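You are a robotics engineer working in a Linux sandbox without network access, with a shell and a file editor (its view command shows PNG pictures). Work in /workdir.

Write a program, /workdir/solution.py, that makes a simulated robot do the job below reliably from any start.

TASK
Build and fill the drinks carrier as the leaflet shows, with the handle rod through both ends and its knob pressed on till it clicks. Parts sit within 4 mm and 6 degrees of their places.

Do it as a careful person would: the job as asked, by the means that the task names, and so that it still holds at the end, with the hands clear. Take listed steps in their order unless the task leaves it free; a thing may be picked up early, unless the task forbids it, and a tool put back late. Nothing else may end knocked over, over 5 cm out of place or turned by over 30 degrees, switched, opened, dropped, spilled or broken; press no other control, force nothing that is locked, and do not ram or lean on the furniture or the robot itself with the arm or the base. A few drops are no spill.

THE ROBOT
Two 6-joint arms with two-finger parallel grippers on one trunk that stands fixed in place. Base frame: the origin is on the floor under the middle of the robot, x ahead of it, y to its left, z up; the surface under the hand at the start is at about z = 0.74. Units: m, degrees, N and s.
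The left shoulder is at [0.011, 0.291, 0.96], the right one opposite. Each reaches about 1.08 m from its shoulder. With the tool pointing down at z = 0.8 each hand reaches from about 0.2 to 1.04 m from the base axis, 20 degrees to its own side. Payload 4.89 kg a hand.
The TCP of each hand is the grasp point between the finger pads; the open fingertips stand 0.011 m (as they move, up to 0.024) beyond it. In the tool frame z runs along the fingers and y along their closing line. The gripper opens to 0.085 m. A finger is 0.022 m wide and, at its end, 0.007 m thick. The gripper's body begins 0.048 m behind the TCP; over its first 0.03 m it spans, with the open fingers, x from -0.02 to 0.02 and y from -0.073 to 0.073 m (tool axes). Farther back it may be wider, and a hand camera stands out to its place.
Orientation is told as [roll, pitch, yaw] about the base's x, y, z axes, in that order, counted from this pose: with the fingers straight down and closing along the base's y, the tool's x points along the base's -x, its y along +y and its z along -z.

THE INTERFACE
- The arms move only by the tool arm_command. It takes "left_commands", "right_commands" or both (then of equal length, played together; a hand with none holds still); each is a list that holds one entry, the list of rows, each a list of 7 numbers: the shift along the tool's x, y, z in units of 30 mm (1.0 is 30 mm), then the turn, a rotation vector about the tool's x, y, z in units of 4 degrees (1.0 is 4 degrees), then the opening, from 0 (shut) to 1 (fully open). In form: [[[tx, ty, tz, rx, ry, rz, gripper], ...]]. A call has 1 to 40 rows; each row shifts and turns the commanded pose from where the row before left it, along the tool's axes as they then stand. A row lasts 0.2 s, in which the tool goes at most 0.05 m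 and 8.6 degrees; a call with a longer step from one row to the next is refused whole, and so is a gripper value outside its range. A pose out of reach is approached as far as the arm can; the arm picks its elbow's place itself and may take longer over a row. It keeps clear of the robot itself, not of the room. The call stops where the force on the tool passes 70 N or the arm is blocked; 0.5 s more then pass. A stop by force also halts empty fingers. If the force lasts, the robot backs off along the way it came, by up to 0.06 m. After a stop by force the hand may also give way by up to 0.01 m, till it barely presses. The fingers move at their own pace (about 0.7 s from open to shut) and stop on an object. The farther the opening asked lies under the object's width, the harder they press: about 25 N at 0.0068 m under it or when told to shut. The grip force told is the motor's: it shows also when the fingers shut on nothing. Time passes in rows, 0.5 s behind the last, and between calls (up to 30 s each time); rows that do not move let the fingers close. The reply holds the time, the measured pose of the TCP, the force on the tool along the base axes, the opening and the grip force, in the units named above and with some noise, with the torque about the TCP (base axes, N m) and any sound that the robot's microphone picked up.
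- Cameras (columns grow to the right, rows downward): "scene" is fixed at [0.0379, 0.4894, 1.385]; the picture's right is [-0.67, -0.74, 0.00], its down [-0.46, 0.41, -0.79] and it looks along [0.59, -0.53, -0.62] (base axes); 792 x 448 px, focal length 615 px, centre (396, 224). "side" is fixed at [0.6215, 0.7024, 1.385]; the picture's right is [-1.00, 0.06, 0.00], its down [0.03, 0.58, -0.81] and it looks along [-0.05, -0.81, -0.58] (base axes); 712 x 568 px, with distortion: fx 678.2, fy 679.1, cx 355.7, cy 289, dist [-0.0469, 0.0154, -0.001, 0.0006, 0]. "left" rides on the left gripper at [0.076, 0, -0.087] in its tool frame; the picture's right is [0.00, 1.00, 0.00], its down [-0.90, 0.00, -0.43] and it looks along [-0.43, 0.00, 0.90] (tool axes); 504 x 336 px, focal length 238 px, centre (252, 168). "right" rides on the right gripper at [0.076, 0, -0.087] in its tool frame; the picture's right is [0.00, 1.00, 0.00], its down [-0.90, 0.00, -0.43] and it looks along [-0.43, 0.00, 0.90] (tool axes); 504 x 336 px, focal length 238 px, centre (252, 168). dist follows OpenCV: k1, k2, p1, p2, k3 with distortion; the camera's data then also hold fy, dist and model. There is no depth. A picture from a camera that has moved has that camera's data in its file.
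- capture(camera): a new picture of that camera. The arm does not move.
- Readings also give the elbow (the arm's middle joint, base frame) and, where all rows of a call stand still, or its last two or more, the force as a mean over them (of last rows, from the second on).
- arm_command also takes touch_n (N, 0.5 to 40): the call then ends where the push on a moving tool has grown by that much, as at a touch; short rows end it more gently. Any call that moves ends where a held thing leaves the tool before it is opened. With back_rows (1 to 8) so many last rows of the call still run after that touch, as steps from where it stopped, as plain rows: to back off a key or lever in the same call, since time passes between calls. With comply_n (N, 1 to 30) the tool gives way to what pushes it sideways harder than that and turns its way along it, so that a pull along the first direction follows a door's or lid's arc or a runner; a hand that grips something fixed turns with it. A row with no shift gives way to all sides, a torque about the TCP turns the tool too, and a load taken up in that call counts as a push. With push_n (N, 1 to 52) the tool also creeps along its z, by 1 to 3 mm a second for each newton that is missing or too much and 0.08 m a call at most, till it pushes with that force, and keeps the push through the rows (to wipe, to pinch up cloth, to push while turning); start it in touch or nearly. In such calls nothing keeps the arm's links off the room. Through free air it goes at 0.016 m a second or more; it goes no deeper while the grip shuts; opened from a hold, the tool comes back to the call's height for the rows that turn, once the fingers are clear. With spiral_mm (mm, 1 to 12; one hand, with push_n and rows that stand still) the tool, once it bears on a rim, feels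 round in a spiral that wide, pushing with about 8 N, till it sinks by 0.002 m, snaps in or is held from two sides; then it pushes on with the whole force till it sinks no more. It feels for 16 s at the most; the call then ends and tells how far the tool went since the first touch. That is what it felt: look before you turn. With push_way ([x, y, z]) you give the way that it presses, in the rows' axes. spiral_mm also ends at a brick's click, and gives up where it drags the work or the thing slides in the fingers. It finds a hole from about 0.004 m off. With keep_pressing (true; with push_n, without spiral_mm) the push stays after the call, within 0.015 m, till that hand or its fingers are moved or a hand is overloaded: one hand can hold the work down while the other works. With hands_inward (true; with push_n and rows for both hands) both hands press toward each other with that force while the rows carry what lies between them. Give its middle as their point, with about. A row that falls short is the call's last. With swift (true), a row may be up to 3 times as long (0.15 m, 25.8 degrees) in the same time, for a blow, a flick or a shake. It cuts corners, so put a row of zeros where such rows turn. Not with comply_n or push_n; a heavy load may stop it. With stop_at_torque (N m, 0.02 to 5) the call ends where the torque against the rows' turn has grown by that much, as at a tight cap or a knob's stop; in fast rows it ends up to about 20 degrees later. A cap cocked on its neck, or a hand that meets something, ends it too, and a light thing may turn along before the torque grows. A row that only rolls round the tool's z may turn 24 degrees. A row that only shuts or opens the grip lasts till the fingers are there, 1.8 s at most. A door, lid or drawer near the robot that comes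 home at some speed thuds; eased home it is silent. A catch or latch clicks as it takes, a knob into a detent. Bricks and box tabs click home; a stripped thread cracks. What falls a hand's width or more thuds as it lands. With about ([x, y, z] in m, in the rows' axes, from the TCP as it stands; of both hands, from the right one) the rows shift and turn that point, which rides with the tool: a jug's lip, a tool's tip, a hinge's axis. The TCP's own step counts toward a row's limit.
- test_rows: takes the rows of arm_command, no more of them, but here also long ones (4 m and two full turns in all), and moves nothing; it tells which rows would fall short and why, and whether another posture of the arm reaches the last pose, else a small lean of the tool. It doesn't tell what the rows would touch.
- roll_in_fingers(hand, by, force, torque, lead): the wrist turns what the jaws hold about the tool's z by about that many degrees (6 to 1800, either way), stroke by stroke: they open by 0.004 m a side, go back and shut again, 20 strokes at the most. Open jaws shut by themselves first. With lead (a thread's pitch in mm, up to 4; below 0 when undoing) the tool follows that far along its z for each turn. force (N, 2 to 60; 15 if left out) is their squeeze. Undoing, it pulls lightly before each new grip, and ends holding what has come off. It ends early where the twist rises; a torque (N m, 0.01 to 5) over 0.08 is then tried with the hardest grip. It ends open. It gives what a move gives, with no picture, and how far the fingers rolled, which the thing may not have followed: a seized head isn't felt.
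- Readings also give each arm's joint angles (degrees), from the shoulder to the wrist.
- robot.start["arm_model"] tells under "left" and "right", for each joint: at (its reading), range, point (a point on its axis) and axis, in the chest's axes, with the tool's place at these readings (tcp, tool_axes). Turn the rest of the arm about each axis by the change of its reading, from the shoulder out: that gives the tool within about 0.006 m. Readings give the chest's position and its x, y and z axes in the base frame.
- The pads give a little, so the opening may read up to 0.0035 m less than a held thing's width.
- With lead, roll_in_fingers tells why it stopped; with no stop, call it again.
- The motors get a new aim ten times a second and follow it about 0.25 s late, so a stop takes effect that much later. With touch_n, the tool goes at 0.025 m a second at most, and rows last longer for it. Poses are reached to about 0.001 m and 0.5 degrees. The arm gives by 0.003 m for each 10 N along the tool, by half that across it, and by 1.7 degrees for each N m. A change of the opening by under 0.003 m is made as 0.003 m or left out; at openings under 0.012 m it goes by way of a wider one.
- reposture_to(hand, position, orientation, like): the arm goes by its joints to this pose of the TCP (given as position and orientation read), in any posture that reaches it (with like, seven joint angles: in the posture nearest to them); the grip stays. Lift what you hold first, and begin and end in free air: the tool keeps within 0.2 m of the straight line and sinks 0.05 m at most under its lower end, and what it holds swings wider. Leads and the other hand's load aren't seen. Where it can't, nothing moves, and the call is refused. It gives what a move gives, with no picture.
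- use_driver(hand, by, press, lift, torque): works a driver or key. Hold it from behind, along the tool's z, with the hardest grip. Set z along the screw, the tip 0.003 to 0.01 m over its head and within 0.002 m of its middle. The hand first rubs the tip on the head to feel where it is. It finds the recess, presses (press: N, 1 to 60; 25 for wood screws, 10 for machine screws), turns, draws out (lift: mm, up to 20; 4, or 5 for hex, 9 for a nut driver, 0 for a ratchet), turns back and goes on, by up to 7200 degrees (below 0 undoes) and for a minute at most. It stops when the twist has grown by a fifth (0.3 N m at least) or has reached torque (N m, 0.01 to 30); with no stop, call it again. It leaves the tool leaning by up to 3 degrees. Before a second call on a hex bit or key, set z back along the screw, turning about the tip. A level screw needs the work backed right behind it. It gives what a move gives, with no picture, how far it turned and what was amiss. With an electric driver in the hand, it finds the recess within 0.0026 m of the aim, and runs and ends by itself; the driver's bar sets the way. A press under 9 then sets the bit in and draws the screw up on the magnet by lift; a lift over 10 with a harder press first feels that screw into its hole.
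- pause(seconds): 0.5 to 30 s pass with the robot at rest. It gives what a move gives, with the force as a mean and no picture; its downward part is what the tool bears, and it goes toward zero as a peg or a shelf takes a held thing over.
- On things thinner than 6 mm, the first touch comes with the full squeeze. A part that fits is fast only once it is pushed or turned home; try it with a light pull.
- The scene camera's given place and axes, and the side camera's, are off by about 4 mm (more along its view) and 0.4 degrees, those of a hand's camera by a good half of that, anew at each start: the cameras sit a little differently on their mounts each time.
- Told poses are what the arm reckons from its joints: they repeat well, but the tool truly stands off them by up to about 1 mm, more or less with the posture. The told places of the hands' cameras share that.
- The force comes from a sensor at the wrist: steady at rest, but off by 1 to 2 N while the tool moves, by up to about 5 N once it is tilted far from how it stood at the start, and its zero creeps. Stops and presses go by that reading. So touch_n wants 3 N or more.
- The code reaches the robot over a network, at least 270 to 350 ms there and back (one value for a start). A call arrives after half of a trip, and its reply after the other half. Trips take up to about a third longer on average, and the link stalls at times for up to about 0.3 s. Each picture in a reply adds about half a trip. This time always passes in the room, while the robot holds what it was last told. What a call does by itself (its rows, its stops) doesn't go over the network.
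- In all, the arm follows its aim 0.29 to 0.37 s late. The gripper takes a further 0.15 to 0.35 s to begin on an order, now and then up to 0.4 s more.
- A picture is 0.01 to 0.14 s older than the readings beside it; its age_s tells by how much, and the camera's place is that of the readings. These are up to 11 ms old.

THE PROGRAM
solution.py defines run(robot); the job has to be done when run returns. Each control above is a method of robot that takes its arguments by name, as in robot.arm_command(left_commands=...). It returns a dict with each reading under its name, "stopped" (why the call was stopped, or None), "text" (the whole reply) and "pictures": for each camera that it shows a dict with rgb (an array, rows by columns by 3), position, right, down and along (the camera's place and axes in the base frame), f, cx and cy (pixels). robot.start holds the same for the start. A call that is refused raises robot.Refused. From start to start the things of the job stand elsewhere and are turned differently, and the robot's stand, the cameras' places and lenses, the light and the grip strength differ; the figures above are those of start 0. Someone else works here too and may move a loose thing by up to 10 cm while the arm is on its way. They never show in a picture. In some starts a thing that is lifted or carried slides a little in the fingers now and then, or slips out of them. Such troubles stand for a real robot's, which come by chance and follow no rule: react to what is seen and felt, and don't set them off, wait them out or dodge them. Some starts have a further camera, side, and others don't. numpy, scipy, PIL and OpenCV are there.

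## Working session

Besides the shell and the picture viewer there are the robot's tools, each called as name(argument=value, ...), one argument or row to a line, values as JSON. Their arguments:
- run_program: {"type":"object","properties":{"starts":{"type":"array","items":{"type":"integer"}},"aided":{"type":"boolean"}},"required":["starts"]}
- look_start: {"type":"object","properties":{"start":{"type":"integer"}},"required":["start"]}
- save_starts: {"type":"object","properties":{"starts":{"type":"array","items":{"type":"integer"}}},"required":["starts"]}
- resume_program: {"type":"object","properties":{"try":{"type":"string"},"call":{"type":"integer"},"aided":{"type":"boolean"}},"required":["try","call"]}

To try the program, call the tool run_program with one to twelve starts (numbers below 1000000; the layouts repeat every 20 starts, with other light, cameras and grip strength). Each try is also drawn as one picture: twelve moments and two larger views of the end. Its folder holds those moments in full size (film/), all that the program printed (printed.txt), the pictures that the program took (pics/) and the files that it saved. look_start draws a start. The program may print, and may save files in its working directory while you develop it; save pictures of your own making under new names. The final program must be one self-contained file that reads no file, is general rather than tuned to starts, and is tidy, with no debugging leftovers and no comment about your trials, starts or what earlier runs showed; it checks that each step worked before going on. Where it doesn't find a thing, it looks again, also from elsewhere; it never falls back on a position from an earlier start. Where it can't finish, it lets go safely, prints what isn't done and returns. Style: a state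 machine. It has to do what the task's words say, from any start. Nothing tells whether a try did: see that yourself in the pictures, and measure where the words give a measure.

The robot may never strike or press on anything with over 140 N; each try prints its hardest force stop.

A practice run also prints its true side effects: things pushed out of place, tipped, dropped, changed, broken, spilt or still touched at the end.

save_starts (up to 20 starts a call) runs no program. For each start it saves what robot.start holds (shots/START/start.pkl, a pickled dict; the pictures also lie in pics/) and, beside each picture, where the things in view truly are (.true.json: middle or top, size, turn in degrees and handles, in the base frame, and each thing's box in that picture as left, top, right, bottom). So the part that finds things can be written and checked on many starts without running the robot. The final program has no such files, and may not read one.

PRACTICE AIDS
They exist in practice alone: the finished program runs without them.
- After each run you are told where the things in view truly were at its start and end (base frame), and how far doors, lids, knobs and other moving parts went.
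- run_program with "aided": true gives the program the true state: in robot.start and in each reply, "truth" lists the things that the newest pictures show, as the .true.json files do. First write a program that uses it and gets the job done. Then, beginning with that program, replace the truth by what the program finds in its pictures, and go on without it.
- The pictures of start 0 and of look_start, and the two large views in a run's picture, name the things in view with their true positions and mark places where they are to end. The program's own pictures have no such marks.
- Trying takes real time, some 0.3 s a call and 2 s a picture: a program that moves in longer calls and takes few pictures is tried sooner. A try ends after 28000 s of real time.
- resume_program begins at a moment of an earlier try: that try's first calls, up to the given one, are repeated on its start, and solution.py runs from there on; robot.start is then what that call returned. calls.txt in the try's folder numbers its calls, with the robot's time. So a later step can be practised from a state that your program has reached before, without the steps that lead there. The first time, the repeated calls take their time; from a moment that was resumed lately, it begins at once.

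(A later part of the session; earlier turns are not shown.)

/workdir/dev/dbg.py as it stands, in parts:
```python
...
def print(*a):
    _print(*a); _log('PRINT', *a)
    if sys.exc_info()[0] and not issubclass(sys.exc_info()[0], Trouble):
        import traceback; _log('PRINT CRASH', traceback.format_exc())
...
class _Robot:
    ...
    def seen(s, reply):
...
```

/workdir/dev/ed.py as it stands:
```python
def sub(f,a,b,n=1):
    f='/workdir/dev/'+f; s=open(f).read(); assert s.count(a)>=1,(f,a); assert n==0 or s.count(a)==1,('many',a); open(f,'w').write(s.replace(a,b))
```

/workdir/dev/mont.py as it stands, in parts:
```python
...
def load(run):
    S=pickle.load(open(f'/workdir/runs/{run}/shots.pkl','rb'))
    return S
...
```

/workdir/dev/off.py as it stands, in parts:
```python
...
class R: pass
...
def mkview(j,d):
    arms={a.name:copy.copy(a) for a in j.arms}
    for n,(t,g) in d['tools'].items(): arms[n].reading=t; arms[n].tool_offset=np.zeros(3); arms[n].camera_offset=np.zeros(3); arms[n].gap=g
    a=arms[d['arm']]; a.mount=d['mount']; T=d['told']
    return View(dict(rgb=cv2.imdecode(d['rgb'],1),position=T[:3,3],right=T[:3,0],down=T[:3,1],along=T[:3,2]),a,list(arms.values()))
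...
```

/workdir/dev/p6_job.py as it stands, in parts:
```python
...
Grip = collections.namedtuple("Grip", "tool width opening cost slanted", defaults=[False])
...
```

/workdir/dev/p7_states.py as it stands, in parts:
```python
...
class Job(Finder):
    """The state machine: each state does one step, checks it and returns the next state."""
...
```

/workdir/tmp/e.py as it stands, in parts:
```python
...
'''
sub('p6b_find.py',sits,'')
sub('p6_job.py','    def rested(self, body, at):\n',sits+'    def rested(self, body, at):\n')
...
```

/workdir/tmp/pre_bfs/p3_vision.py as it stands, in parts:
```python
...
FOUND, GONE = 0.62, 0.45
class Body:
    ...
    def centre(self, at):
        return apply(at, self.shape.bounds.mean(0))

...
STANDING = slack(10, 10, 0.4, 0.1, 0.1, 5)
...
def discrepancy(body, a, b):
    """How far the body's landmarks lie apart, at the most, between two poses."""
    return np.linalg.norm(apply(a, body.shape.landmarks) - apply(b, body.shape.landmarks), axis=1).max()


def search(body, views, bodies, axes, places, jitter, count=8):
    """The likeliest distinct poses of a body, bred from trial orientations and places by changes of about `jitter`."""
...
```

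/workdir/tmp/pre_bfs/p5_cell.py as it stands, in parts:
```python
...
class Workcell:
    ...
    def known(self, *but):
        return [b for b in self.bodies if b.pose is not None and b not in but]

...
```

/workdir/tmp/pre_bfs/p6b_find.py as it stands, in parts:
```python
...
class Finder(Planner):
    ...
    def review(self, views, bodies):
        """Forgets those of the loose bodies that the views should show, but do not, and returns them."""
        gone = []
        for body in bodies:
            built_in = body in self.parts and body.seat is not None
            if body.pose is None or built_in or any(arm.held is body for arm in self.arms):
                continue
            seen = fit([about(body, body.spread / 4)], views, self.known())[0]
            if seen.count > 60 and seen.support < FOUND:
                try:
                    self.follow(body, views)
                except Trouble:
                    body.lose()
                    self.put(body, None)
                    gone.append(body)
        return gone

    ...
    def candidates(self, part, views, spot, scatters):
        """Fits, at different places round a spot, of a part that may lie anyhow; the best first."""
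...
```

```bash
cd /workdir/dev; cat fake.py | head -80; cat ed.py; python - <<'E'
from ed import sub
sub('p6b_find.py','''            if seen.count > 60 and seen.support < FOUND:
''','''            if seen.count > 60 and (seen.support < FOUND or discrepancy(body, seen.pose, body.pose) > 0.003):
''')
sub('p6b_find.py','''"""Forgets those of the loose bodies that the views should show, but do not, and returns them."""''','''"""Follows the loose bodies that have shifted; forgets and returns those that the views show to be gone."""''')
E
cat >> off.py <<'E'
def real_state(run,call):
    r=R(); r.start=pickle.load(open(f'/workdir/runs/{run}/start.pkl','rb')); j=Job(r)
    import __main__; __main__.Grip=Grip
    SS=pickle.load(open(f'/workdir/runs/{run}/states.pkl','rb')); S=SS[max(k for k in SS if k<=call)]
    def dec(e): return j.bodies[e[1]] if e[0]=='B' else j.arms[e[1]] if e[0]=='A' else Grip(*[dec(x) for x in e[1]]) if e[0]=='P' else STANDING if e[0]=='S' else e[1]
    for o,d in [(j,S['job'])]+list(zip(j.bodies,S['bodies']))+list(zip(j.arms,S['arms'])):
        for k,e in d.items(): setattr(o,k,dec(e))
    return j,S['state']
def rviews(j,run,ns): return [mkview(j,pickle.load(open(f'/workdir/runs/{run}/v{n:03d}.pkl','rb'))) for n in ns]
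E
cat > t_115.py <<'E'
from off import *
np.set_printoptions(precision=4,suppress=True)
j,s=real_state('029_start115',283); p=j.part
V=rviews(j,'029_start115',range(62,69))
print('before',[(p.centre(f.pose),f.support) for f in j.candidates(p,V,p.middle,(0.02,.06,.15))])
old={b:b.pose for b in j.known()}
print(j.review(V[:4],j.furniture+j.parts))
for b in old: print(b.name,discrepancy(b,old[b],b.pose))
print('after',[(p.centre(f.pose),f.support) for f in j.candidates(p,V,p.middle,(0.02,.06,.15))])
E
python t_115.py
```

```text
# kinematic stand-in: runs the job's motion planning with perfect vision
import sys,time; sys.path.insert(0,'/workdir/dev')
from t_plan import *
class Fake:
    def __init__(s,j,start): s.j=j; s.start=start; s.rows=0; s.calls=0; s.worst=1
    def capture(s,camera): return {'pictures':{camera:None}}
    def test_rows(s,**k): return {'text':'every row is in reach'}
    def arm_command(s,**k):
        out={'stopped':None,'text':'snap'}; s.calls+=1
        for a in s.j.arms:
            T=a.reading; gap=a.gap
            rows=k.get(a.name+'_commands')
            if rows:
                T=shifted(a.aim,-a.tool_offset); s.rows+=len(rows[0])
                for r in rows[0]:
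                    assert np.linalg.norm(r[:3])*.03<=.05 and np.linalg.norm(r[3:6])*4<=8.6 and 0<=r[6]<=1,r
                    T=T@twist(np.array(r[:6])*([.03]*3+[ROW_TURN]*3)); gap=r[6]*.085
                    if not a.posture(T)[3]: print('   OUT OF REACH',a.name,sys._getframe(3).f_code.co_name)
                if gap==0:
                    p=s.j.part; near=p is not None and p.pose is not None and True
                    gap=a.gap if a.held else s.width(a,T) if near else 0
            out.update({a.name+'_position':T[:3,3],a.name+'_orientation':Rotation.from_matrix(T[:3,:3]@DOWN).as_euler('xyz',True),a.name+'_finger_gap':gap,a.name+'_ft_force':[0,0,0]})
        return out
    def width(s,a,T):
        p=s.j.part; q=apply(inverse(T)@p.pose,p.shape.skin); q=q[(np.abs(q[:,0])<.011)&(q[:,2]<.0225)&(q[:,2]>-.015)&(np.abs(q[:,1])<.045)]
        fr=sys._getframe(4); w=fr.f_locals['grip'].width if fr.f_code.co_name=='take' else 0
        return w if len(q) else 0
def _snap(self,arm): return Sight(arm,{a:a.pose for a in self.arms})
Workcell.snap=_snap
import base; base.track=lambda g,*a,**k: Fit(g.pose,.9,100); base.fit=lambda gs,*a,**k: [Fit(g.pose,.9,100) for g in gs]
def play(s,prepare=None,first='calibrate',quiet=False):
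    j=job_of(s); j.robot=Fake(j,j.robot.start); j.site=(j.knob_board.pose+j.handle_board.pose)[:2,3]/2; j.calibrated=True
    for a in j.arms: a.aim=a.reading=tool_pose((.45,.2*a.side,1.2),0,-5)
    if prepare: prepare(j)
    global View
    if first=='calibrate': first='choose'
    st=getattr(j,first); t0=time.process_time(); txt=''
    try:
        while st:
            n=st.__name__; st=st()
            if n=='grasp' and st!=j.push: txt+=f' {j.part.name[:4]}:{j.arm.name[0]}'
            if n=='hand_over': txt+=f'>{j.arm.name[0]}'
            if st==j.push:
                p=j.plan_push(j.part); txt+=f' DRAG {p and (p[0].name,np.round(p[2][:2],3))}'
                if not p: break
                q=j.part; at=shifted(q.pose,p[2]-.015*unit(p[2])); fl=q.laid(np.append(q.centre(at)[:2],TABLE),at[:3,:3]); q.pose=fl if j.gaps(q,fl).min()>-.001 else at; st=j.choose
            if n=='put_down':
                txt+=f' PUTDOWN {np.round(j.part.middle,2)}'; p=j.part; p.pose=rolled(p,shifted(p.last,.02*Z)); st=j.choose
                if txt.count('PUTDOWN')>2: break
            if n=='release' and quiet: break
    except Trouble as e: txt+=f' TROUBLE in {n} {j.part and j.part.name}: {e}'
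    return j,f'{txt} rows {j.robot.rows} calls {j.robot.calls} cpu {time.process_time()-t0:.0f}'
if __name__=='__main__':
    for s in map(int,sys.argv[1:]): print(s,play(s)[1],flush=True)
def why(j,arm,goal):
    up=lambda t: shifted(t,Z*max(0,1.1-t[2,3])); stops=[arm.aim,up(arm.aim),up(goal),goal]
    print(arm.name,arm.aim[:3,3],goal[:3,3],np.degrees(arm.lean_and_yaw(goal)),'other',j.other(arm).pose[:3,3],[[(int(1000*j.spacing(arm,t)),int(1000*j.clearance(arm,t,arm.gap)),int(arm.posture(t)[1])) for t in [a]+arm.line(a,b,.08,50)] for a,b in zip(stops,stops[1:])])
def sub(f,a,b,n=1):
    f='/workdir/dev/'+f; s=open(f).read(); assert s.count(a)>=1,(f,a); assert n==0 or s.count(a)==1,('many',a); open(f,'w').write(s.replace(a,b))
before []
[]
trunk 0.0
carrier 0.0
leaflet 0.0
handle board 0.0
knob board 0.0
short divider 0.0
long divider 0.0
zobo bottle 0.007073924018088593
kunu bottle 0.0
kunu bottle 0.0
handle rod 0.0
end knob 0.004129628780432506
after [(array([0.4617, 0.3613, 0.7723]), np.float64(0.7516576087037689))]
```

```bash
cd /workdir/dev; grep -n "cand\|PRINT\|truth\|plan\|feel" ../runs/029_start110/log.txt | grep -A70 "INJECTED end knob" | cut -c1-190 | head -100; echo; grep -n "cand\|PRINT\|truth\|plan\|feel" ../runs/029_start103/log.txt | grep -A70 "INJECTED end knob" | cut -c1-190 | head -100
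```

```text
399:[600 1624s] PRINT INJECTED end knob 4
400:[601 1629s]       truth end knob [0.532, -0.738, 0.017] yaw -153.0 tilt 40
402:[601 1629s] PRINT carry: the end knob slipped out of the fingers
405:[602 1633s]       truth end knob [0.506, -0.74, 0.014] yaw -97.0 tilt 90
407:[619 1670s]   cand#117 end knob v[153, 154, 155, 156, 157, 158, 159] 0.63/527 moved [ 0. -0.  0.] [0. 0. 0.] err [-32.1 537.  759.7] tilt 88.8/90
408:[625 1696s]   cand#118 end knob v[160, 161, 157, 158, 159] 0.51/408 moved [ 0.  0. -0.] [0. 0. 0.] err [-34.5 536.5 750.7] tilt 88.3/90
409:[625 1696s] PRINT seek: the end knob is not to be seen
413:[643 1749s]   cand#119 end knob v[162, 163, 164, 165, 166, 167, 168] 0.66/255 moved [ 0. -0.  0.] [0. 0. 0.] err [177.7 454.2 739. ] tilt 124.9/90
414:[643 1749s]   cand#120 end knob v[162, 163, 164, 165, 166, 167, 168] 0.55/516 moved [-0.  0.  0.] [0. 0. 0.] err [-32.3 536.1 757.9] tilt 88.3/90
415:[643 1749s]   cand#121 end knob v[162, 163, 164, 165, 166, 167, 168] 0.46/219 moved [-0.  0.  0.] [0. 0. 0.] err [-58.3 936.9 742.1] tilt 115.2/90
416:[649 1772s]   cand#122 end knob v[169, 170, 166, 167, 168] 0.56/222 moved [-0.  0.  0.] [0. 0. 0.] err [179.7 454.  738.8] tilt 55.5/90
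417:[655 1794s]   no candidates [171, 172, 166, 167, 168]
418:[661 1816s]   cand#123 end knob v[173, 174, 166, 167, 168] 0.51/138 moved [0. 0. 0.] [0. 0. 0.] err [-55.8 940.5 740.9] tilt 88.8/90
419:[661 1816s] PRINT seek: the end knob is not to be seen
423:[681 1875s]   cand#124 end knob v[175, 176, 177, 178, 179, 180, 181] 0.53/420 moved [0. 0. 0.] [0. 0. 0.] err [-30.1 536.7 743.6] tilt 91.3/90
424:[687 1898s]   cand#125 end knob v[182, 183, 179, 180, 181] 0.50/359 moved [-0.  0.  0.] [0. 0. 0.] err [-35.  527.2 748.6] tilt 86.2/90
425:[687 1898s] PRINT seek: the end knob is not to be seen
429:[705 1945s]   cand#126 end knob v[184, 185, 186, 187, 188, 189, 190] 0.68/274 moved [0. 0. 0.] [0. 0. 0.] err [173.7 453.8 737.8] tilt 64.5/90
430:[705 1945s]   cand#127 end knob v[184, 185, 186, 187, 188, 189, 190] 0.45/524 moved [0. 0. 0.] [0. 0. 0.] err [-30.9 527.4 757.1] tilt 90.1/90
431:[711 1967s]   cand#128 end knob v[191, 192, 188, 189, 190] 0.56/156 moved [0. 0. 0.] [0. 0. 0.] err [180.7 488.6 741.1] tilt 112.2/90
432:[711 1967s]   cand#129 end knob v[191, 192, 188, 189, 190] 0.48/193 moved [ 0. -0.  0.] [0. 0. 0.] err [177.1 455.1 742.6] tilt 135.1/90
433:[717 1989s]   cand#130 end knob v[193, 194, 188, 189, 190] 0.50/311 moved [ 0. -0.  0.] [0. 0. 0.] err [-36.1 534.8 745.4] tilt 103.2/90
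434:[717 1989s] PRINT seek: the end knob is not to be seen
438:[735 2034s]   cand#131 end knob v[195, 196, 197, 198, 199, 200, 201] 0.54/525 moved [0. 0. 0.] [0. 0. 0.] err [-31.4 533.2 752.7] tilt 111.4/90
439:[735 2034s]   cand#132 end knob v[195, 196, 197, 198, 199, 200, 201] 0.57/362 moved [0. 0. 0.] [0. 0. 0.] err [-58.  934.7 743.5] tilt 51.2/90
440:[735 2034s]   cand#133 end knob v[195, 196, 197, 198, 199, 200, 201] 0.69/126 moved [0. 0. 0.] [0. 0. 0.] err [173.1 548.1 736.6] tilt 74.9/90
441:[741 2058s]   cand#134 end knob v[202, 203, 199, 200, 201] 0.62/300 moved [0. 0. 0.] [0. 0. 0.] err [-33.3 529.9 744. ] tilt 111.1/90
450:[754 2104s]   plan right grasp [-19.   0. -11.] [-23.5   0.5   0.   -0.2] room 4.3
452:[760 2126s]   feel right off [-0.3  0.4 -0.5] [ 0.2 -0.   0.1] 
453:[761 2128s] PRINT grasp: the fingers missed the end knob
457:[780 2170s]   cand#140 end knob v[209, 210, 211, 212, 213, 214, 215] 0.60/511 moved [ 0.  0. -0.] [0. 0. 0.] err [-31.7 537.  759.5] tilt 89.0/90
458:[786 2197s]   cand#141 end knob v[216, 217, 213, 214, 215] 0.49/315 moved [-0. -0.  0.] [0. 0. 0.] err [-34.3 530.4 747.9] tilt 102.0/90
459:[786 2197s] PRINT seek: the end knob is not to be seen
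463:[804 2249s]   cand#142 end knob v[218, 219, 220, 221, 222, 223, 224] 0.56/516 moved [0. 0. 0.] [0. 0. 0.] err [-32.7 536.1 758.1] tilt 88.5/90
464:[804 2249s]   cand#143 end knob v[218, 219, 220, 221, 222, 223, 224] 0.63/255 moved [ 0. -0. -0.] [0. 0. 0.] err [-58.9 937.5 747.4] tilt 125.8/90
465:[804 2249s]   cand#144 end knob v[218, 219, 220, 221, 222, 223, 224] 0.48/268 moved [0. 0. 0.] [0. 0. 0.] err [172.  455.4 742.7] tilt 136.1/90
466:[811 2283s]   cand#145 end knob v[225, 226, 222, 223, 224] 0.50/367 moved [-0. -0.  0.] [0. 0. 0.] err [-32.3 531.  755.9] tilt 98.9/90
467:[817 2306s]   cand#146 end knob v[227, 228, 222, 223, 224] 0.51/159 moved [0. 0. 0.] [0. 0. 0.] err [-57.2 940.7 745.2] tilt 87.6/90
468:[823 2326s]   cand#147 end knob v[229, 230, 222, 223, 224] 0.63/179 moved [-0.  0.  0.] [0. 0. 0.] err [177.9 453.3 737.3] tilt 98.7/90
476:[835 2365s] PRINT fetch: the end knob is not where it was
480:[853 2407s]   cand#152 end knob v[235, 236, 237, 238, 239, 240, 241] 0.68/232 moved [ 0. -0.  0.] [0. 0. 0.] err [173.  452.8 735.7] tilt 74.7/90
481:[853 2407s]   cand#153 end knob v[235, 236, 237, 238, 239, 240, 241] 0.50/421 moved [-0.  0. -0.] [0. 0. 0.] err [-35.5 527.8 745.2] tilt 87.9/90
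482:[853 2407s]   cand#154 end knob v[235, 236, 237, 238, 239, 240, 241] 0.63/137 moved [-0. -0. -0.] [0. 0. 0.] err [172.4 545.8 735.3] tilt 80.0/90
483:[859 2433s]   cand#155 end knob v[242, 243, 239, 240, 241] 0.52/410 moved [-0.  0.  0.] [0. 0. 0.] err [175.1 454.6 748.8] tilt 83.9/90
484:[859 2433s]   cand#156 end knob v[242, 243, 239, 240, 241] 0.45/331 moved [-0.  0.  0.] [0. 0. 0.] err [169.6 497.8 749.1] tilt 84.7/90
485:[865 2456s]   cand#157 end knob v[244, 245, 239, 240, 241] 0.49/230 moved [0. 0. 0.] [0. 0. 0.] err [-34.3 535.8 740.5] tilt 96.6/90
486:[871 2480s]   cand#158 end knob v[246, 247, 239, 240, 241] 0.58/291 moved [-0.  0.  0.] [0. 0. 0.] err [184.  533.4 742.5] tilt 95.1/90
487:[871 2480s]   cand#159 end knob v[246, 247, 239, 240, 241] 0.56/285 moved [ 0. -0. -0.] [0. 0. 0.] err [183.8 500.6 742. ] tilt 95.7/90
488:[871 2480s] PRINT seek: the end knob is not to be seen
492:[889 2532s]   cand#160 end knob v[248, 249, 250, 251, 252, 253, 254] 0.62/293 moved [ 0. -0.  0.] [0. 0. 0.] err [174.  453.1 737.3] tilt 69.8/90
493:[889 2532s]   cand#161 end knob v[248, 249, 250, 251, 252, 253, 254] 0.52/385 moved [-0.  0.  0.] [0. 0. 0.] err [-33.5 527.7 741.2] tilt 85.8/90
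494:[889 2532s]   cand#162 end knob v[248, 249, 250, 251, 252, 253, 254] 0.57/118 moved [ 0. -0.  0.] [0. 0. 0.] err [172.7 508.  734.2] tilt 78.0/90
495:[895 2558s]   cand#163 end knob v[255, 256, 252, 253, 254] 0.54/267 moved [ 0. -0.  0.] [0. 0. 0.] err [182.8 492.3 742.3] tilt 92.8/90
496:[895 2558s]   cand#164 end knob v[255, 256, 252, 253, 254] 0.63/128 moved [0. 0. 0.] [0. 0. 0.] err [181.3 456.1 735.2] tilt 87.1/90
497:[901 2582s]   cand#165 end knob v[257, 258, 252, 253, 254] 0.52/221 moved [0. 0. 0.] [0. 0. 0.] err [-33.8 528.6 742.1] tilt 94.5/90
498:[907 2606s]   cand#166 end knob v[259, 260, 252, 253, 254] 0.55/282 moved [0. 0. 0.] [0. 0. 0.] err [175.5 453.1 741.3] tilt 85.9/90
499:[907 2606s]   cand#167 end knob v[259, 260, 252, 253, 254] 0.56/175 moved [ 0. -0.  0.] [0. 0. 0.] err [178.4 545.2 741. ] tilt 118.8/90
500:[907 2606s] PRINT seek: the end knob is not to be seen
504:[925 2658s]   cand#168 end knob v[261, 262, 263, 264, 265, 266, 267] 0.69/250 moved [ 0.  0. -0.] [0. 0. 0.] err [176.2 454.3 735.4] tilt 59.3/90
505:[925 2658s]   cand#169 end knob v[261, 262, 263, 264, 265, 266, 267] 0.64/257 moved [0. 0. 0.] [0. 0. 0.] err [-58.9 937.  748.8] tilt 126.8/90
506:[925 2658s]   cand#170 end knob v[261, 262, 263, 264, 265, 266, 267] 0.57/213 moved [ 0. -0.  0.] [0. 0. 0.] err [176.1 549.3 737.5] tilt 61.5/90
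507:[931 2685s]   cand#171 end knob v[268, 269, 265, 266, 267] 0.63/217 moved [ 0. -0.  0.] [0. 0. 0.] err [175.  453.7 742.3] tilt 93.2/90
508:[931 2685s]   cand#172 end knob v[268, 269, 265, 266, 267] 0.54/246 moved [0. 0. 0.] [0. 0. 0.] err [179.7 513.3 744.6] tilt 70.5/90
516:[943 2728s] PRINT fetch: the end knob is not where it was
520:[961 2771s]   cand#177 end knob v[274, 275, 276, 277, 278, 279, 280] 0.66/238 moved [0. 0. 0.] [0. 0. 0.] err [173.2 452.6 735.5] tilt 73.7/90
521:[961 2771s]   cand#178 end knob v[274, 275, 276, 277, 278, 279, 280] 0.46/392 moved [0. 0. 0.] [0. 0. 0.] err [-35.3 526.9 745.7] tilt 92.3/90
522:[961 2771s]   cand#179 end knob v[274, 275, 276, 277, 278, 279, 280] 0.60/114 moved [-0.  0. -0.] [0. 0. 0.] err [172.1 546.8 734.7] tilt 81.2/90
523:[967 2796s]   cand#180 end knob v[281, 282, 278, 279, 280] 0.52/318 moved [0. 0. 0.] [0. 0. 0.] err [174.3 455.5 754.5] tilt 95.9/90
524:[967 2796s]   cand#181 end knob v[281, 282, 278, 279, 280] 0.53/218 moved [ 0. -0.  0.] [0. 0. 0.] err [183.5 498.2 736.1] tilt 94.2/90
525:[973 2820s]   cand#182 end knob v[283, 284, 278, 279, 280] 0.45/243 moved [ 0.  0. -0.] [0. 0. 0.] err [-31.8 533.2 746.6] tilt 111.3/90
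526:[979 2840s]   cand#183 end knob v[285, 286, 278, 279, 280] 0.66/245 moved [0. 0. 0.] [0. 0. 0.] err [176.8 546.7 740.5] tilt 86.6/90

448:[653 1627s] PRINT INJECTED end knob 2
449:[654 1632s]       truth end knob [1.089, 0.039, 0.754] yaw -153.0 tilt 90
451:[654 1632s] PRINT carry: the end knob slipped out of the fingers
453:[655 1634s]       truth end knob [1.136, 0.063, 0.748] yaw 0.0 tilt 90
456:[673 1675s]   cand#133 end knob v[171, 172, 173, 174, 175, 176, 177] 0.59/544 moved [ 0.  0. -0.] [0. 0. 0.] err [-710.7 -262.3   18.9] tilt 89.2/90
458:[680 1703s]   cand#134 end knob v[178, 179, 175, 176, 177] 0.57/377 moved [-0.  0.  0.] [0. 0. 0.] err [-709.8 -271.1   20.3] tilt 88.9/90
459:[680 1703s] PRINT seek: the end knob is not to be seen
463:[698 1753s]   cand#135 end knob v[180, 181, 182, 183, 184, 185, 186] 0.53/515 moved [0. 0. 0.] [0. 0. 0.] err [-711.9 -263.1   22.3] tilt 89.1/90
464:[698 1753s]   cand#136 end knob v[180, 181, 182, 183, 184, 185, 186] 0.48/222 moved [-0.  0.  0.] [0. 0. 0.] err [-498.5 -263.8    4.8] tilt 139.8/90
465:[704 1778s]   cand#137 end knob v[187, 188, 184, 185, 186] 0.52/334 moved [ 0. -0.  0.] [0. 0. 0.] err [-711.6 -270.     8.1] tilt 99.6/90
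466:[710 1798s]   cand#138 end knob v[189, 190, 184, 185, 186] 0.58/324 moved [ 0. -0.  0.] [0. 0. 0.] err [-497.7 -261.2    8. ] tilt 54.7/90
467:[710 1798s] PRINT seek: the end knob is not to be seen
471:[729 1850s]   cand#139 end knob v[191, 192, 193, 194, 195, 196, 197] 0.56/541 moved [0. 0. 0.] [0. 0. 0.] err [-711.4 -271.7   16.2] tilt 88.2/90
472:[735 1874s]   cand#140 end knob v[198, 199, 195, 196, 197] 0.55/325 moved [ 0. -0.  0.] [0. 0. 0.] err [-710.4 -263.5    9.7] tilt 102.5/90
473:[735 1874s] PRINT seek: the end knob is not to be seen
477:[753 1920s]   cand#141 end knob v[200, 201, 202, 203, 204, 205, 206] 0.55/175 moved [-0.  0.  0.] [0. 0. 0.] err [-502.3 -351.4    2.8] tilt 132.4/90
478:[759 1943s]   cand#142 end knob v[207, 208, 204, 205, 206] 0.62/304 moved [-0.  0.  0.] [0. 0. 0.] err [-505.5 -354.6   11.6] tilt 77.0/90
479:[759 1943s]   cand#143 end knob v[207, 208, 204, 205, 206] 0.55/275 moved [ 0. -0.  0.] [0. 0. 0.] err [-499.3 -316.3    8.5] tilt 73.7/90
490:[771 1979s]   plan right grasp [-19.    0.  -12.5] [-0.   0.   0.  -3.2] room 10.6
491:[771 1979s]   plan right grasp [-19.    0.  -12.5] [-0.   0.   0.  -3.2] room 10.6
492:[771 1979s]   plan right grasp [-19.    0.  -12.5] [-0.   0.   0.  -3.2] room 10.6
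493:[771 1979s]   plan right grasp [-19.    0.  -12.5] [-0.   0.   0.  -3.2] room 10.6
494:[771 1979s]   plan right grasp [-19.    0.  -12.5] [-0.   0.   0.  -3.2] room 10.6
495:[771 1979s]   plan right grasp [-19.    0.  -12.5] [-0.   0.   0.  -3.2] room 10.6
496:[771 1979s]   plan right grasp [-19.    0.  -12.5] [-0.   0.   0.  -3.2] room 10.6
497:[771 1979s]   plan right grasp [-19.    0.  -12.5] [-0.   0.   0.  -3.2] room 10.6
498:[771 1979s]   plan right grasp [-19.    0.  -12.5] [-0.   0.   0.  -3.2] room 10.6
499:[771 1979s]   plan right grasp [-19.    0.  -12.5] [-0.   0.   0.  -3.2] room 10.6
500:[771 1979s]   plan right grasp [-19.    0.  -12.5] [-0.   0.   0.  -3.2] room 10.6
501:[771 1979s]   plan right grasp [-19.    0.  -12.5] [-0.   0.   0.  -3.2] room 10.6
502:[771 1979s] PRINT push: no grip suits the end knob
506:[789 2050s]   cand#149 end knob v[213, 214, 215, 216, 217, 218, 219] 0.65/168 moved [ 0. -0.  0.] [0. 0. 0.] err [-504.  -262.1    3. ] tilt 80.3/90
507:[789 2050s]   cand#150 end knob v[213, 214, 215, 216, 217, 218, 219] 0.53/352 moved [ 0. -0.  0.] [0. 0. 0.] err [-711.9 -271.5   22.5] tilt 89.9/90
508:[789 2050s]   cand#151 end knob v[213, 214, 215, 216, 217, 218, 219] 0.60/178 moved [0. 0. 0.] [0. 0. 0.] err [-507.2 -303.8    3.9] tilt 83.6/90
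509:[795 2077s]   cand#152 end knob v[220, 221, 217, 218, 219] 0.55/259 moved [0. 0. 0.] [0. 0. 0.] err [-501.5 -261.5    7.7] tilt 91.4/90
510:[795 2077s]   cand#153 end knob v[220, 221, 217, 218, 219] 0.55/243 moved [ 0.  0. -0.] [0. 0. 0.] err [-494.8 -307.9    6.2] tilt 95.9/90
511:[802 2112s]   cand#154 end knob v[222, 223, 217, 218, 219] 0.55/152 moved [ 0. -0.  0.] [0. 0. 0.] err [-710.  -262.7   15.8] tilt 133.4/90
512:[808 2135s]   cand#155 end knob v[224, 225, 217, 218, 219] 0.57/258 moved [-0. -0. -0.] [0. 0. 0.] err [-494.8 -305.1    6.8] tilt 96.6/90
513:[808 2135s]   cand#156 end knob v[224, 225, 217, 218, 219] 0.54/317 moved [-0.  0. -0.] [0. 0. 0.] err [-499.9 -262.8    8.8] tilt 79.3/90
514:[808 2135s]   cand#157 end knob v[224, 225, 217, 218, 219] 0.53/279 moved [-0.  0.  0.] [0. 0. 0.] err [-505.8 -354.8    7.7] tilt 93.6/90
515:[808 2135s] PRINT seek: the end knob is not to be seen
519:[826 2187s]   cand#158 end knob v[226, 227, 228, 229, 230, 231, 232] 0.66/279 moved [ 0. -0.  0.] [0. 0. 0.] err [-737.9  190.1   14.3] tilt 129.6/90
520:[826 2187s]   cand#159 end knob v[226, 227, 228, 229, 230, 231, 232] 0.59/267 moved [0. 0. 0.] [0. 0. 0.] err [-505.6 -354.5    6.9] tilt 88.5/90
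521:[826 2187s]   cand#160 end knob v[226, 227, 228, 229, 230, 231, 232] 0.51/438 moved [ 0. -0. -0.] [0. 0. 0.] err [-713.8 -271.5    9.9] tilt 86.6/90
522:[832 2215s]   cand#161 end knob v[233, 234, 230, 231, 232] 0.62/103 moved [-0.  0.  0.] [0. 0. 0.] err [-736.   193.7    9.3] tilt 86.1/90
523:[832 2215s]   cand#162 end knob v[233, 234, 230, 231, 232] 0.51/157 moved [0. 0. 0.] [0. 0. 0.] err [-704.1 -267.7   22.8] tilt 90.0/90
529:[839 2243s]   plan left grasp [-19.   0. -11.] [ 3.9 -0.1  0.  -2.1] room 7.0
534:[845 2263s]   plan right grasp [-18.4   4.9 -12.5] [ -0.7 -15.    0.   87.5] room 3.5
535:[845 2263s]   plan right grasp [-18.4   4.9 -12.5] [ -0.7 -15.    0.   87.5] room 2.3
536:[845 2263s]   plan right grasp [-18.4   4.9 -12.5] [ -0.7 -15.    0.   87.5] room 1.5
537:[845 2263s]   plan left grasp [-18.4   4.9 -11. ] [ -0.7 -15.    0.   -2.5] room 7.2
538:[845 2263s]   plan right grasp [-18.4   4.9 -12.5] [ -0.7 -15.    0.   87.5] room 3.5
539:[845 2263s]   plan left grasp [-18.4   4.9 -11. ] [ -0.7 -15.    0.   -2.5] room 7.2
540:[845 2263s]   plan right grasp [-19.    0.  -12.5] [ 0.  -0.   0.  87.5] room 10.6
541:[845 2263s]   plan right grasp [-18.2   4.9 -17.2] [ 13.5 -15.3   0.   89.3] room 1.4
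542:[845 2263s]   plan right grasp [-18.2   4.9 -17.2] [ 13.5 -15.3   0.   89.3] room 1.4
543:[845 2263s]   plan right grasp [-18.8   0.  -17.2] [14.  -0.6  0.  87.5] room 6.8
544:[845 2263s]   plan right grasp [-18.4   4.9 -12.5] [ -0.7 -15.    0.   87.5] room 3.5
545:[845 2263s]   plan right grasp [-19.    0.  -12.5] [ 0.  -0.   0.  87.5] room 10.6
546:[845 2263s] PRINT push: no grip suits the end knob
550:[863 2335s]   cand#167 end knob v[239, 240, 241, 242, 243, 244, 245] 0.53/629 moved [-0. -0.  0.] [0. 0. 0.] err [-738.1  187.1   10.2] tilt 48.2/90
551:[863 2335s]   cand#168 end knob v[239, 240, 241, 242, 243, 244, 245] 0.49/329 moved [-0.  0.  0.] [0. 0. 0.] err [-711.4 -262.8   23.1] tilt 90.0/90
552:[869 2359s]   no candidates [246, 247, 243, 244, 245]
553:[875 2377s]   cand#169 end knob v[248, 249, 243, 244, 245] 0.53/149 moved [0. 0. 0.] [0. 0. 0.] err [-709.3 -267.4   17.8] tilt 103.5/90
554:[875 2377s] PRINT seek: the end knob is not to be seen
562:[892 2421s]   cand#170 end knob v[250, 251, 252, 253, 254, 255, 256] 0.47/313 moved [0. 0. 0.] [0. 0. 0.] err [-731.2  301.     5.7] tilt 73.7/90
563:[898 2442s]   cand#171 end knob v[257, 258, 254, 255, 256] 0.51/275 moved [-0.  0.  0.] [0. 0. 0.] err [-726.2  300.     3.1] tilt 80.3/90
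564:[898 2442s] PRINT seek: the end knob is not to be seen
572:[914 2484s]   cand#172 end knob v[259, 260, 261, 262, 263, 264, 265] 0.58/292 moved [0. 0. 0.] [0. 0. 0.] err [-732.9  299.7   14.8] tilt 105.7/90
573:[914 2484s]   cand#173 end knob v[259, 260, 261, 262, 263, 264, 265] 0.51/340 moved [-0. -0.  0.] [0. 0. 0.] err [-738.7  195.3   12.5] tilt 84.5/90
574:[920 2508s]   cand#174 end knob v[266, 267, 263, 264, 265] 0.48/180 moved [ 0. -0. -0.] [0. 0. 0.] err [-730.3  301.7   10.4] tilt 73.9/90
```

```bash
cd /workdir/dev; cat > t_cands.py <<'E'
import re,glob,numpy as np,collections
R=collections.defaultdict(list)
for f in sorted(glob.glob('/workdir/runs/0[12]*/log.txt')):
    for l in open(f):
        m=re.search(r'cand#(\d+) (.*) v\[(.*?)\] ([\d.]+)/(\d+) .* err \[(.*?)\]',l)
        if m:
            vs=list(map(int,m[3].split(','))); e=np.linalg.norm(np.array(m[6].split(),float))
            if vs!=sorted(vs): R[m[2],e<8].append((float(m[4]),int(m[5]),f.split('/')[-2][:3]))
for k in sorted(R): print(k,len(R[k]),sorted(R[k],reverse=not k[1])[:22])
E
python t_cands.py
```

```text
('end knob', np.False_) 80 [(0.72, 231, '029'), (0.72, 183, '029'), (0.7, 272, '029'), (0.68, 255, '029'), (0.67, 266, '029'), (0.66, 245, '029'), (0.64, 159, '029'), (0.63, 253, '029'), (0.63, 217, '029'), (0.63, 179, '029'), (0.63, 128, '029'), (0.62, 304, '029'), (0.62, 300, '029'), (0.62, 142, '029'), (0.62, 103, '029'), (0.61, 214, '029'), (0.6, 275, '029'), (0.6, 264, '029'), (0.6, 230, '029'), (0.59, 280, '029'), (0.59, 165, '029'), (0.58, 324, '029')]
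('end knob', np.True_) 21 [(0.69, 390, '022'), (0.7, 411, '023'), (0.73, 493, '026'), (0.75, 348, '019'), (0.77, 421, '019'), (0.78, 338, '023'), (0.78, 492, '017'), (0.79, 346, '023'), (0.81, 363, '022'), (0.82, 267, '019'), (0.82, 461, '022'), (0.83, 463, '022'), (0.84, 464, '022'), (0.85, 413, '019'), (0.85, 460, '022'), (0.85, 466, '022'), (0.85, 467, '022'), (0.87, 465, '022'), (0.88, 473, '022'), (0.94, 266, '029'), (0.94, 495, '029')]
('handle rod', np.False_) 1 [(0.5, 507, '029')]
('handle rod', np.True_) 13 [(0.67, 854, '022'), (0.72, 877, '023'), (0.74, 900, '019'), (0.75, 864, '029'), (0.77, 859, '017'), (0.8, 868, '019'), (0.8, 871, '023'), (0.82, 808, '022'), (0.82, 874, '017'), (0.83, 892, '022'), (0.84, 870, '017'), (0.85, 877, '019'), (0.85, 881, '019')]
('kunu bottle', np.True_) 6 [(0.75, 726, '023'), (0.75, 739, '017'), (0.77, 674, '019'), (0.77, 739, '022'), (0.8, 735, '017'), (0.81, 705, '029')]
('long divider', np.False_) 1 [(0.46, 330, '024')]
('long divider', np.True_) 26 [(0.72, 987, '022'), (0.76, 927, '023'), (0.76, 945, '023'), (0.76, 977, '023'), (0.76, 978, '023'), (0.76, 1022, '022'), (0.77, 945, '022'), (0.77, 979, '023'), (0.77, 980, '023'), (0.77, 999, '023'), (0.77, 1001, '023'), (0.78, 995, '023'), (0.79, 734, '017'), (0.79, 989, '023'), (0.8, 728, '017'), (0.81, 781, '029'), (0.81, 923, '029'), (0.82, 977, '029'), (0.83, 710, '017'), (0.83, 734, '022'), (0.83, 736, '023'), (0.83, 775, '029')]
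('short divider', np.False_) 5 [(0.78, 160, '029'), (0.56, 402, '017'), (0.55, 732, '029'), (0.49, 778, '023'), (0.47, 905, '022')]
('short divider', np.True_) 27 [(0.73, 722, '029'), (0.73, 739, '019'), (0.75, 974, '023'), (0.76, 713, '023'), (0.77, 743, '022'), (0.78, 730, '029'), (0.78, 736, '017'), (0.78, 761, '017'), (0.79, 635, '017'), (0.79, 714, '017'), (0.8, 986, '019'), (0.8, 987, '019'), (0.8, 988, '019'), (0.81, 950, '019'), (0.81, 956, '027'), (0.81, 986, '019'), (0.82, 720, '029'), (0.82, 728, '016'), (0.82, 987, '019'), (0.82, 989, '019'), (0.82, 989, '019'), (0.82, 989, '019')]
('zobo bottle', np.True_) 8 [(0.7, 734, '029'), (0.7, 740, '029'), (0.72, 702, '017'), (0.72, 725, '029'), (0.73, 710, '017'), (0.76, 750, '029'), (0.8, 744, '028'), (0.81, 754, '023')]
```

```bash
cd /workdir/dev; grep -n "PRINT" ../runs/029_start110/log.txt | tail -52 | head -14 | cut -c1-160; grep -n -B12 -A6 "knob board is not" ../runs/029_start110/log.txt | head -50 | cut -c1-190; echo ----; sed -n 554,562p ../runs/029_start103/log.txt | cut -c1-400
```

```text
459:[786 2197s] PRINT seek: the end knob is not to be seen
476:[835 2365s] PRINT fetch: the end knob is not where it was
488:[871 2480s] PRINT seek: the end knob is not to be seen
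500:[907 2606s] PRINT seek: the end knob is not to be seen
516:[943 2728s] PRINT fetch: the end knob is not where it was
552:[991 2884s] PRINT push: no grip suits the end knob
588:[1040 3066s] PRINT push: no grip suits the end knob
602:[1076 3197s] PRINT seek: the end knob is not to be seen
613:[1112 3312s] PRINT seek: the end knob is not to be seen
639:[1159 3459s] PRINT put_down: the end knob slipped out of the fingers
645:[1177 3498s] PRINT survey: the knob board is not to be seen
648:[1194 3538s] PRINT survey: the knob board is not to be seen
651:[1211 3580s] PRINT survey: the knob board is not to be seen
654:[1228 3621s] PRINT survey: the knob board is not to be seen
633-[1158 3454s]       truth knob board [0.575, -0.24, 0.778] yaw -91.0 tilt 8
634-[1158 3454s] CARRY end knob right cpu 1266
635-[1158 3454s] HAND_OVER end knob  cpu 1266
636-[1158 3454s] PUT_DOWN end knob  cpu 1267
637-[1159 3459s]       truth knob board [0.418, -0.17, 0.783] yaw -158.0 tilt 17
638-[1159 3459s]   move right {} F [0.4, -2.8, -1.0] gap 0.0 stopped in row 20 (right hand): the held thing left the tool
639-[1159 3459s] PRINT put_down: the end knob slipped out of the fingers
640-[1159 3459s] RECOVER end knob  cpu 1267
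641-[1159 3459s] SURVEY end knob  cpu 1267
642-[1160 3462s]       truth knob board [0.396, -0.179, 0.753] yaw -157.0 tilt 0
643-[1168 3474s]   fit#228 knob board v[348, 349, 350, 351] 0.11/1645 moved [-1.5  3.9  0.1] [-0.  -0.  -5.4] 
644-[1168 3474s]   fit#229 knob board v[348, 349, 350, 351] 0.11/1612 moved [ 9.  18.7  0.2] [  0.  -0. -19.] 
645:[1177 3498s] PRINT survey: the knob board is not to be seen
646-[1177 3498s] RECOVER end knob  cpu 1278
647-[1177 3498s] SURVEY end knob  cpu 1278
648:[1194 3538s] PRINT survey: the knob board is not to be seen
649-[1194 3538s] RECOVER end knob  cpu 1289
650-[1194 3538s] SURVEY end knob  cpu 1289
651:[1211 3580s] PRINT survey: the knob board is not to be seen
652-[1211 3580s] RECOVER end knob  cpu 1300
653-[1211 3580s] SURVEY end knob  cpu 1300
654:[1228 3621s] PRINT survey: the knob board is not to be seen
655-[1228 3621s] RECOVER end knob  cpu 1311
656-[1228 3621s] SURVEY end knob  cpu 1311
657:[1245 3663s] PRINT survey: the knob board is not to be seen
658-[1245 3663s] RECOVER end knob  cpu 1322
659-[1245 3663s] SURVEY end knob  cpu 1322
660:[1262 3704s] PRINT survey: the knob board is not to be seen
661-[1262 3704s] RECOVER end knob  cpu 1333
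662-[1262 3704s] SURVEY end knob  cpu 1333
663:[1279 3745s] PRINT survey: the knob board is not to be seen
664-[1279 3745s] RECOVER end knob  cpu 1343
665-[1279 3745s] SURVEY end knob  cpu 1343
666:[1296 3786s] PRINT survey: the knob board is not to be seen
667-[1296 3786s] RECOVER end knob  cpu 1354
668-[1296 3786s] SURVEY end knob  cpu 1354
669:[1313 3827s] PRINT survey: the knob board is not to be seen
670-[1313 3827s] RECOVER end knob  cpu 1365
671-[1313 3827s] SURVEY end knob  cpu 1365
672:[1330 3868s] PRINT survey: the knob board is not to be seen
673-[1330 3868s] RECOVER end knob  cpu 1376
674-[1330 3868s] SURVEY end knob  cpu 1376
675:[1347 3910s] PRINT survey: the knob board is not to be seen
676-[1347 3910s] RECOVER end knob  cpu 1387
677-[1347 3910s] SURVEY end knob  cpu 1387
678:[1364 3952s] PRINT survey: the knob board is not to be seen
679-[1364 3952s] RECOVER end knob  cpu 1399
680-[1364 3952s] SURVEY end knob  cpu 1399
681:[1381 3993s] PRINT survey: the knob board is not to be seen
682-[1381 3993s] RECOVER end knob  cpu 1409
----
[875 2377s] PRINT seek: the end knob is not to be seen
[875 2377s] RECOVER end knob  cpu 907
[877 2391s] SURVEY end knob  cpu 907
[879 2398s]   noroute right [[(60, -1000, -10), (60, -1000, -10), (60, -1000, -10)], [(60, -1000, -8), (60, 60, -6), (60, 60, -5)], [(60, 60, -5)]]
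[879 2398s]   noroute right [[(60, -1000, -10), (60, -1000, -10), (60, -1000, -10)], [(60, -1000, -11), (60, -1000, -12), (60, 60, -15), (60, 60, -18)], [(60, 60, -18)]]
[882 2402s]   noroute right [[(60, -1000, -10), (60, -1000, -10), (60, -1000, -10)], [(60, -1000, -9), (60, 60, -9), (60, 60, -10), (60, 60, -12)], [(60, 60, -12)]]
[882 2402s]   noroute right [[(60, -1000, -10), (60, -1000, -10), (60, -1000, -10)], [(60, -1000, -11), (60, 60, -15), (60, 60, -22), (60, 60, -29)], [(60, 60, -29)]]
[883 2402s] SEEK end knob  cpu 908
[892 2421s]   cand#170 end knob v[250, 251, 252, 253, 254, 255, 256] 0.47/313 moved [0. 0. 0.] [0. 0. 0.] err [-731.2  301.     5.7] tilt 73.7/90
```

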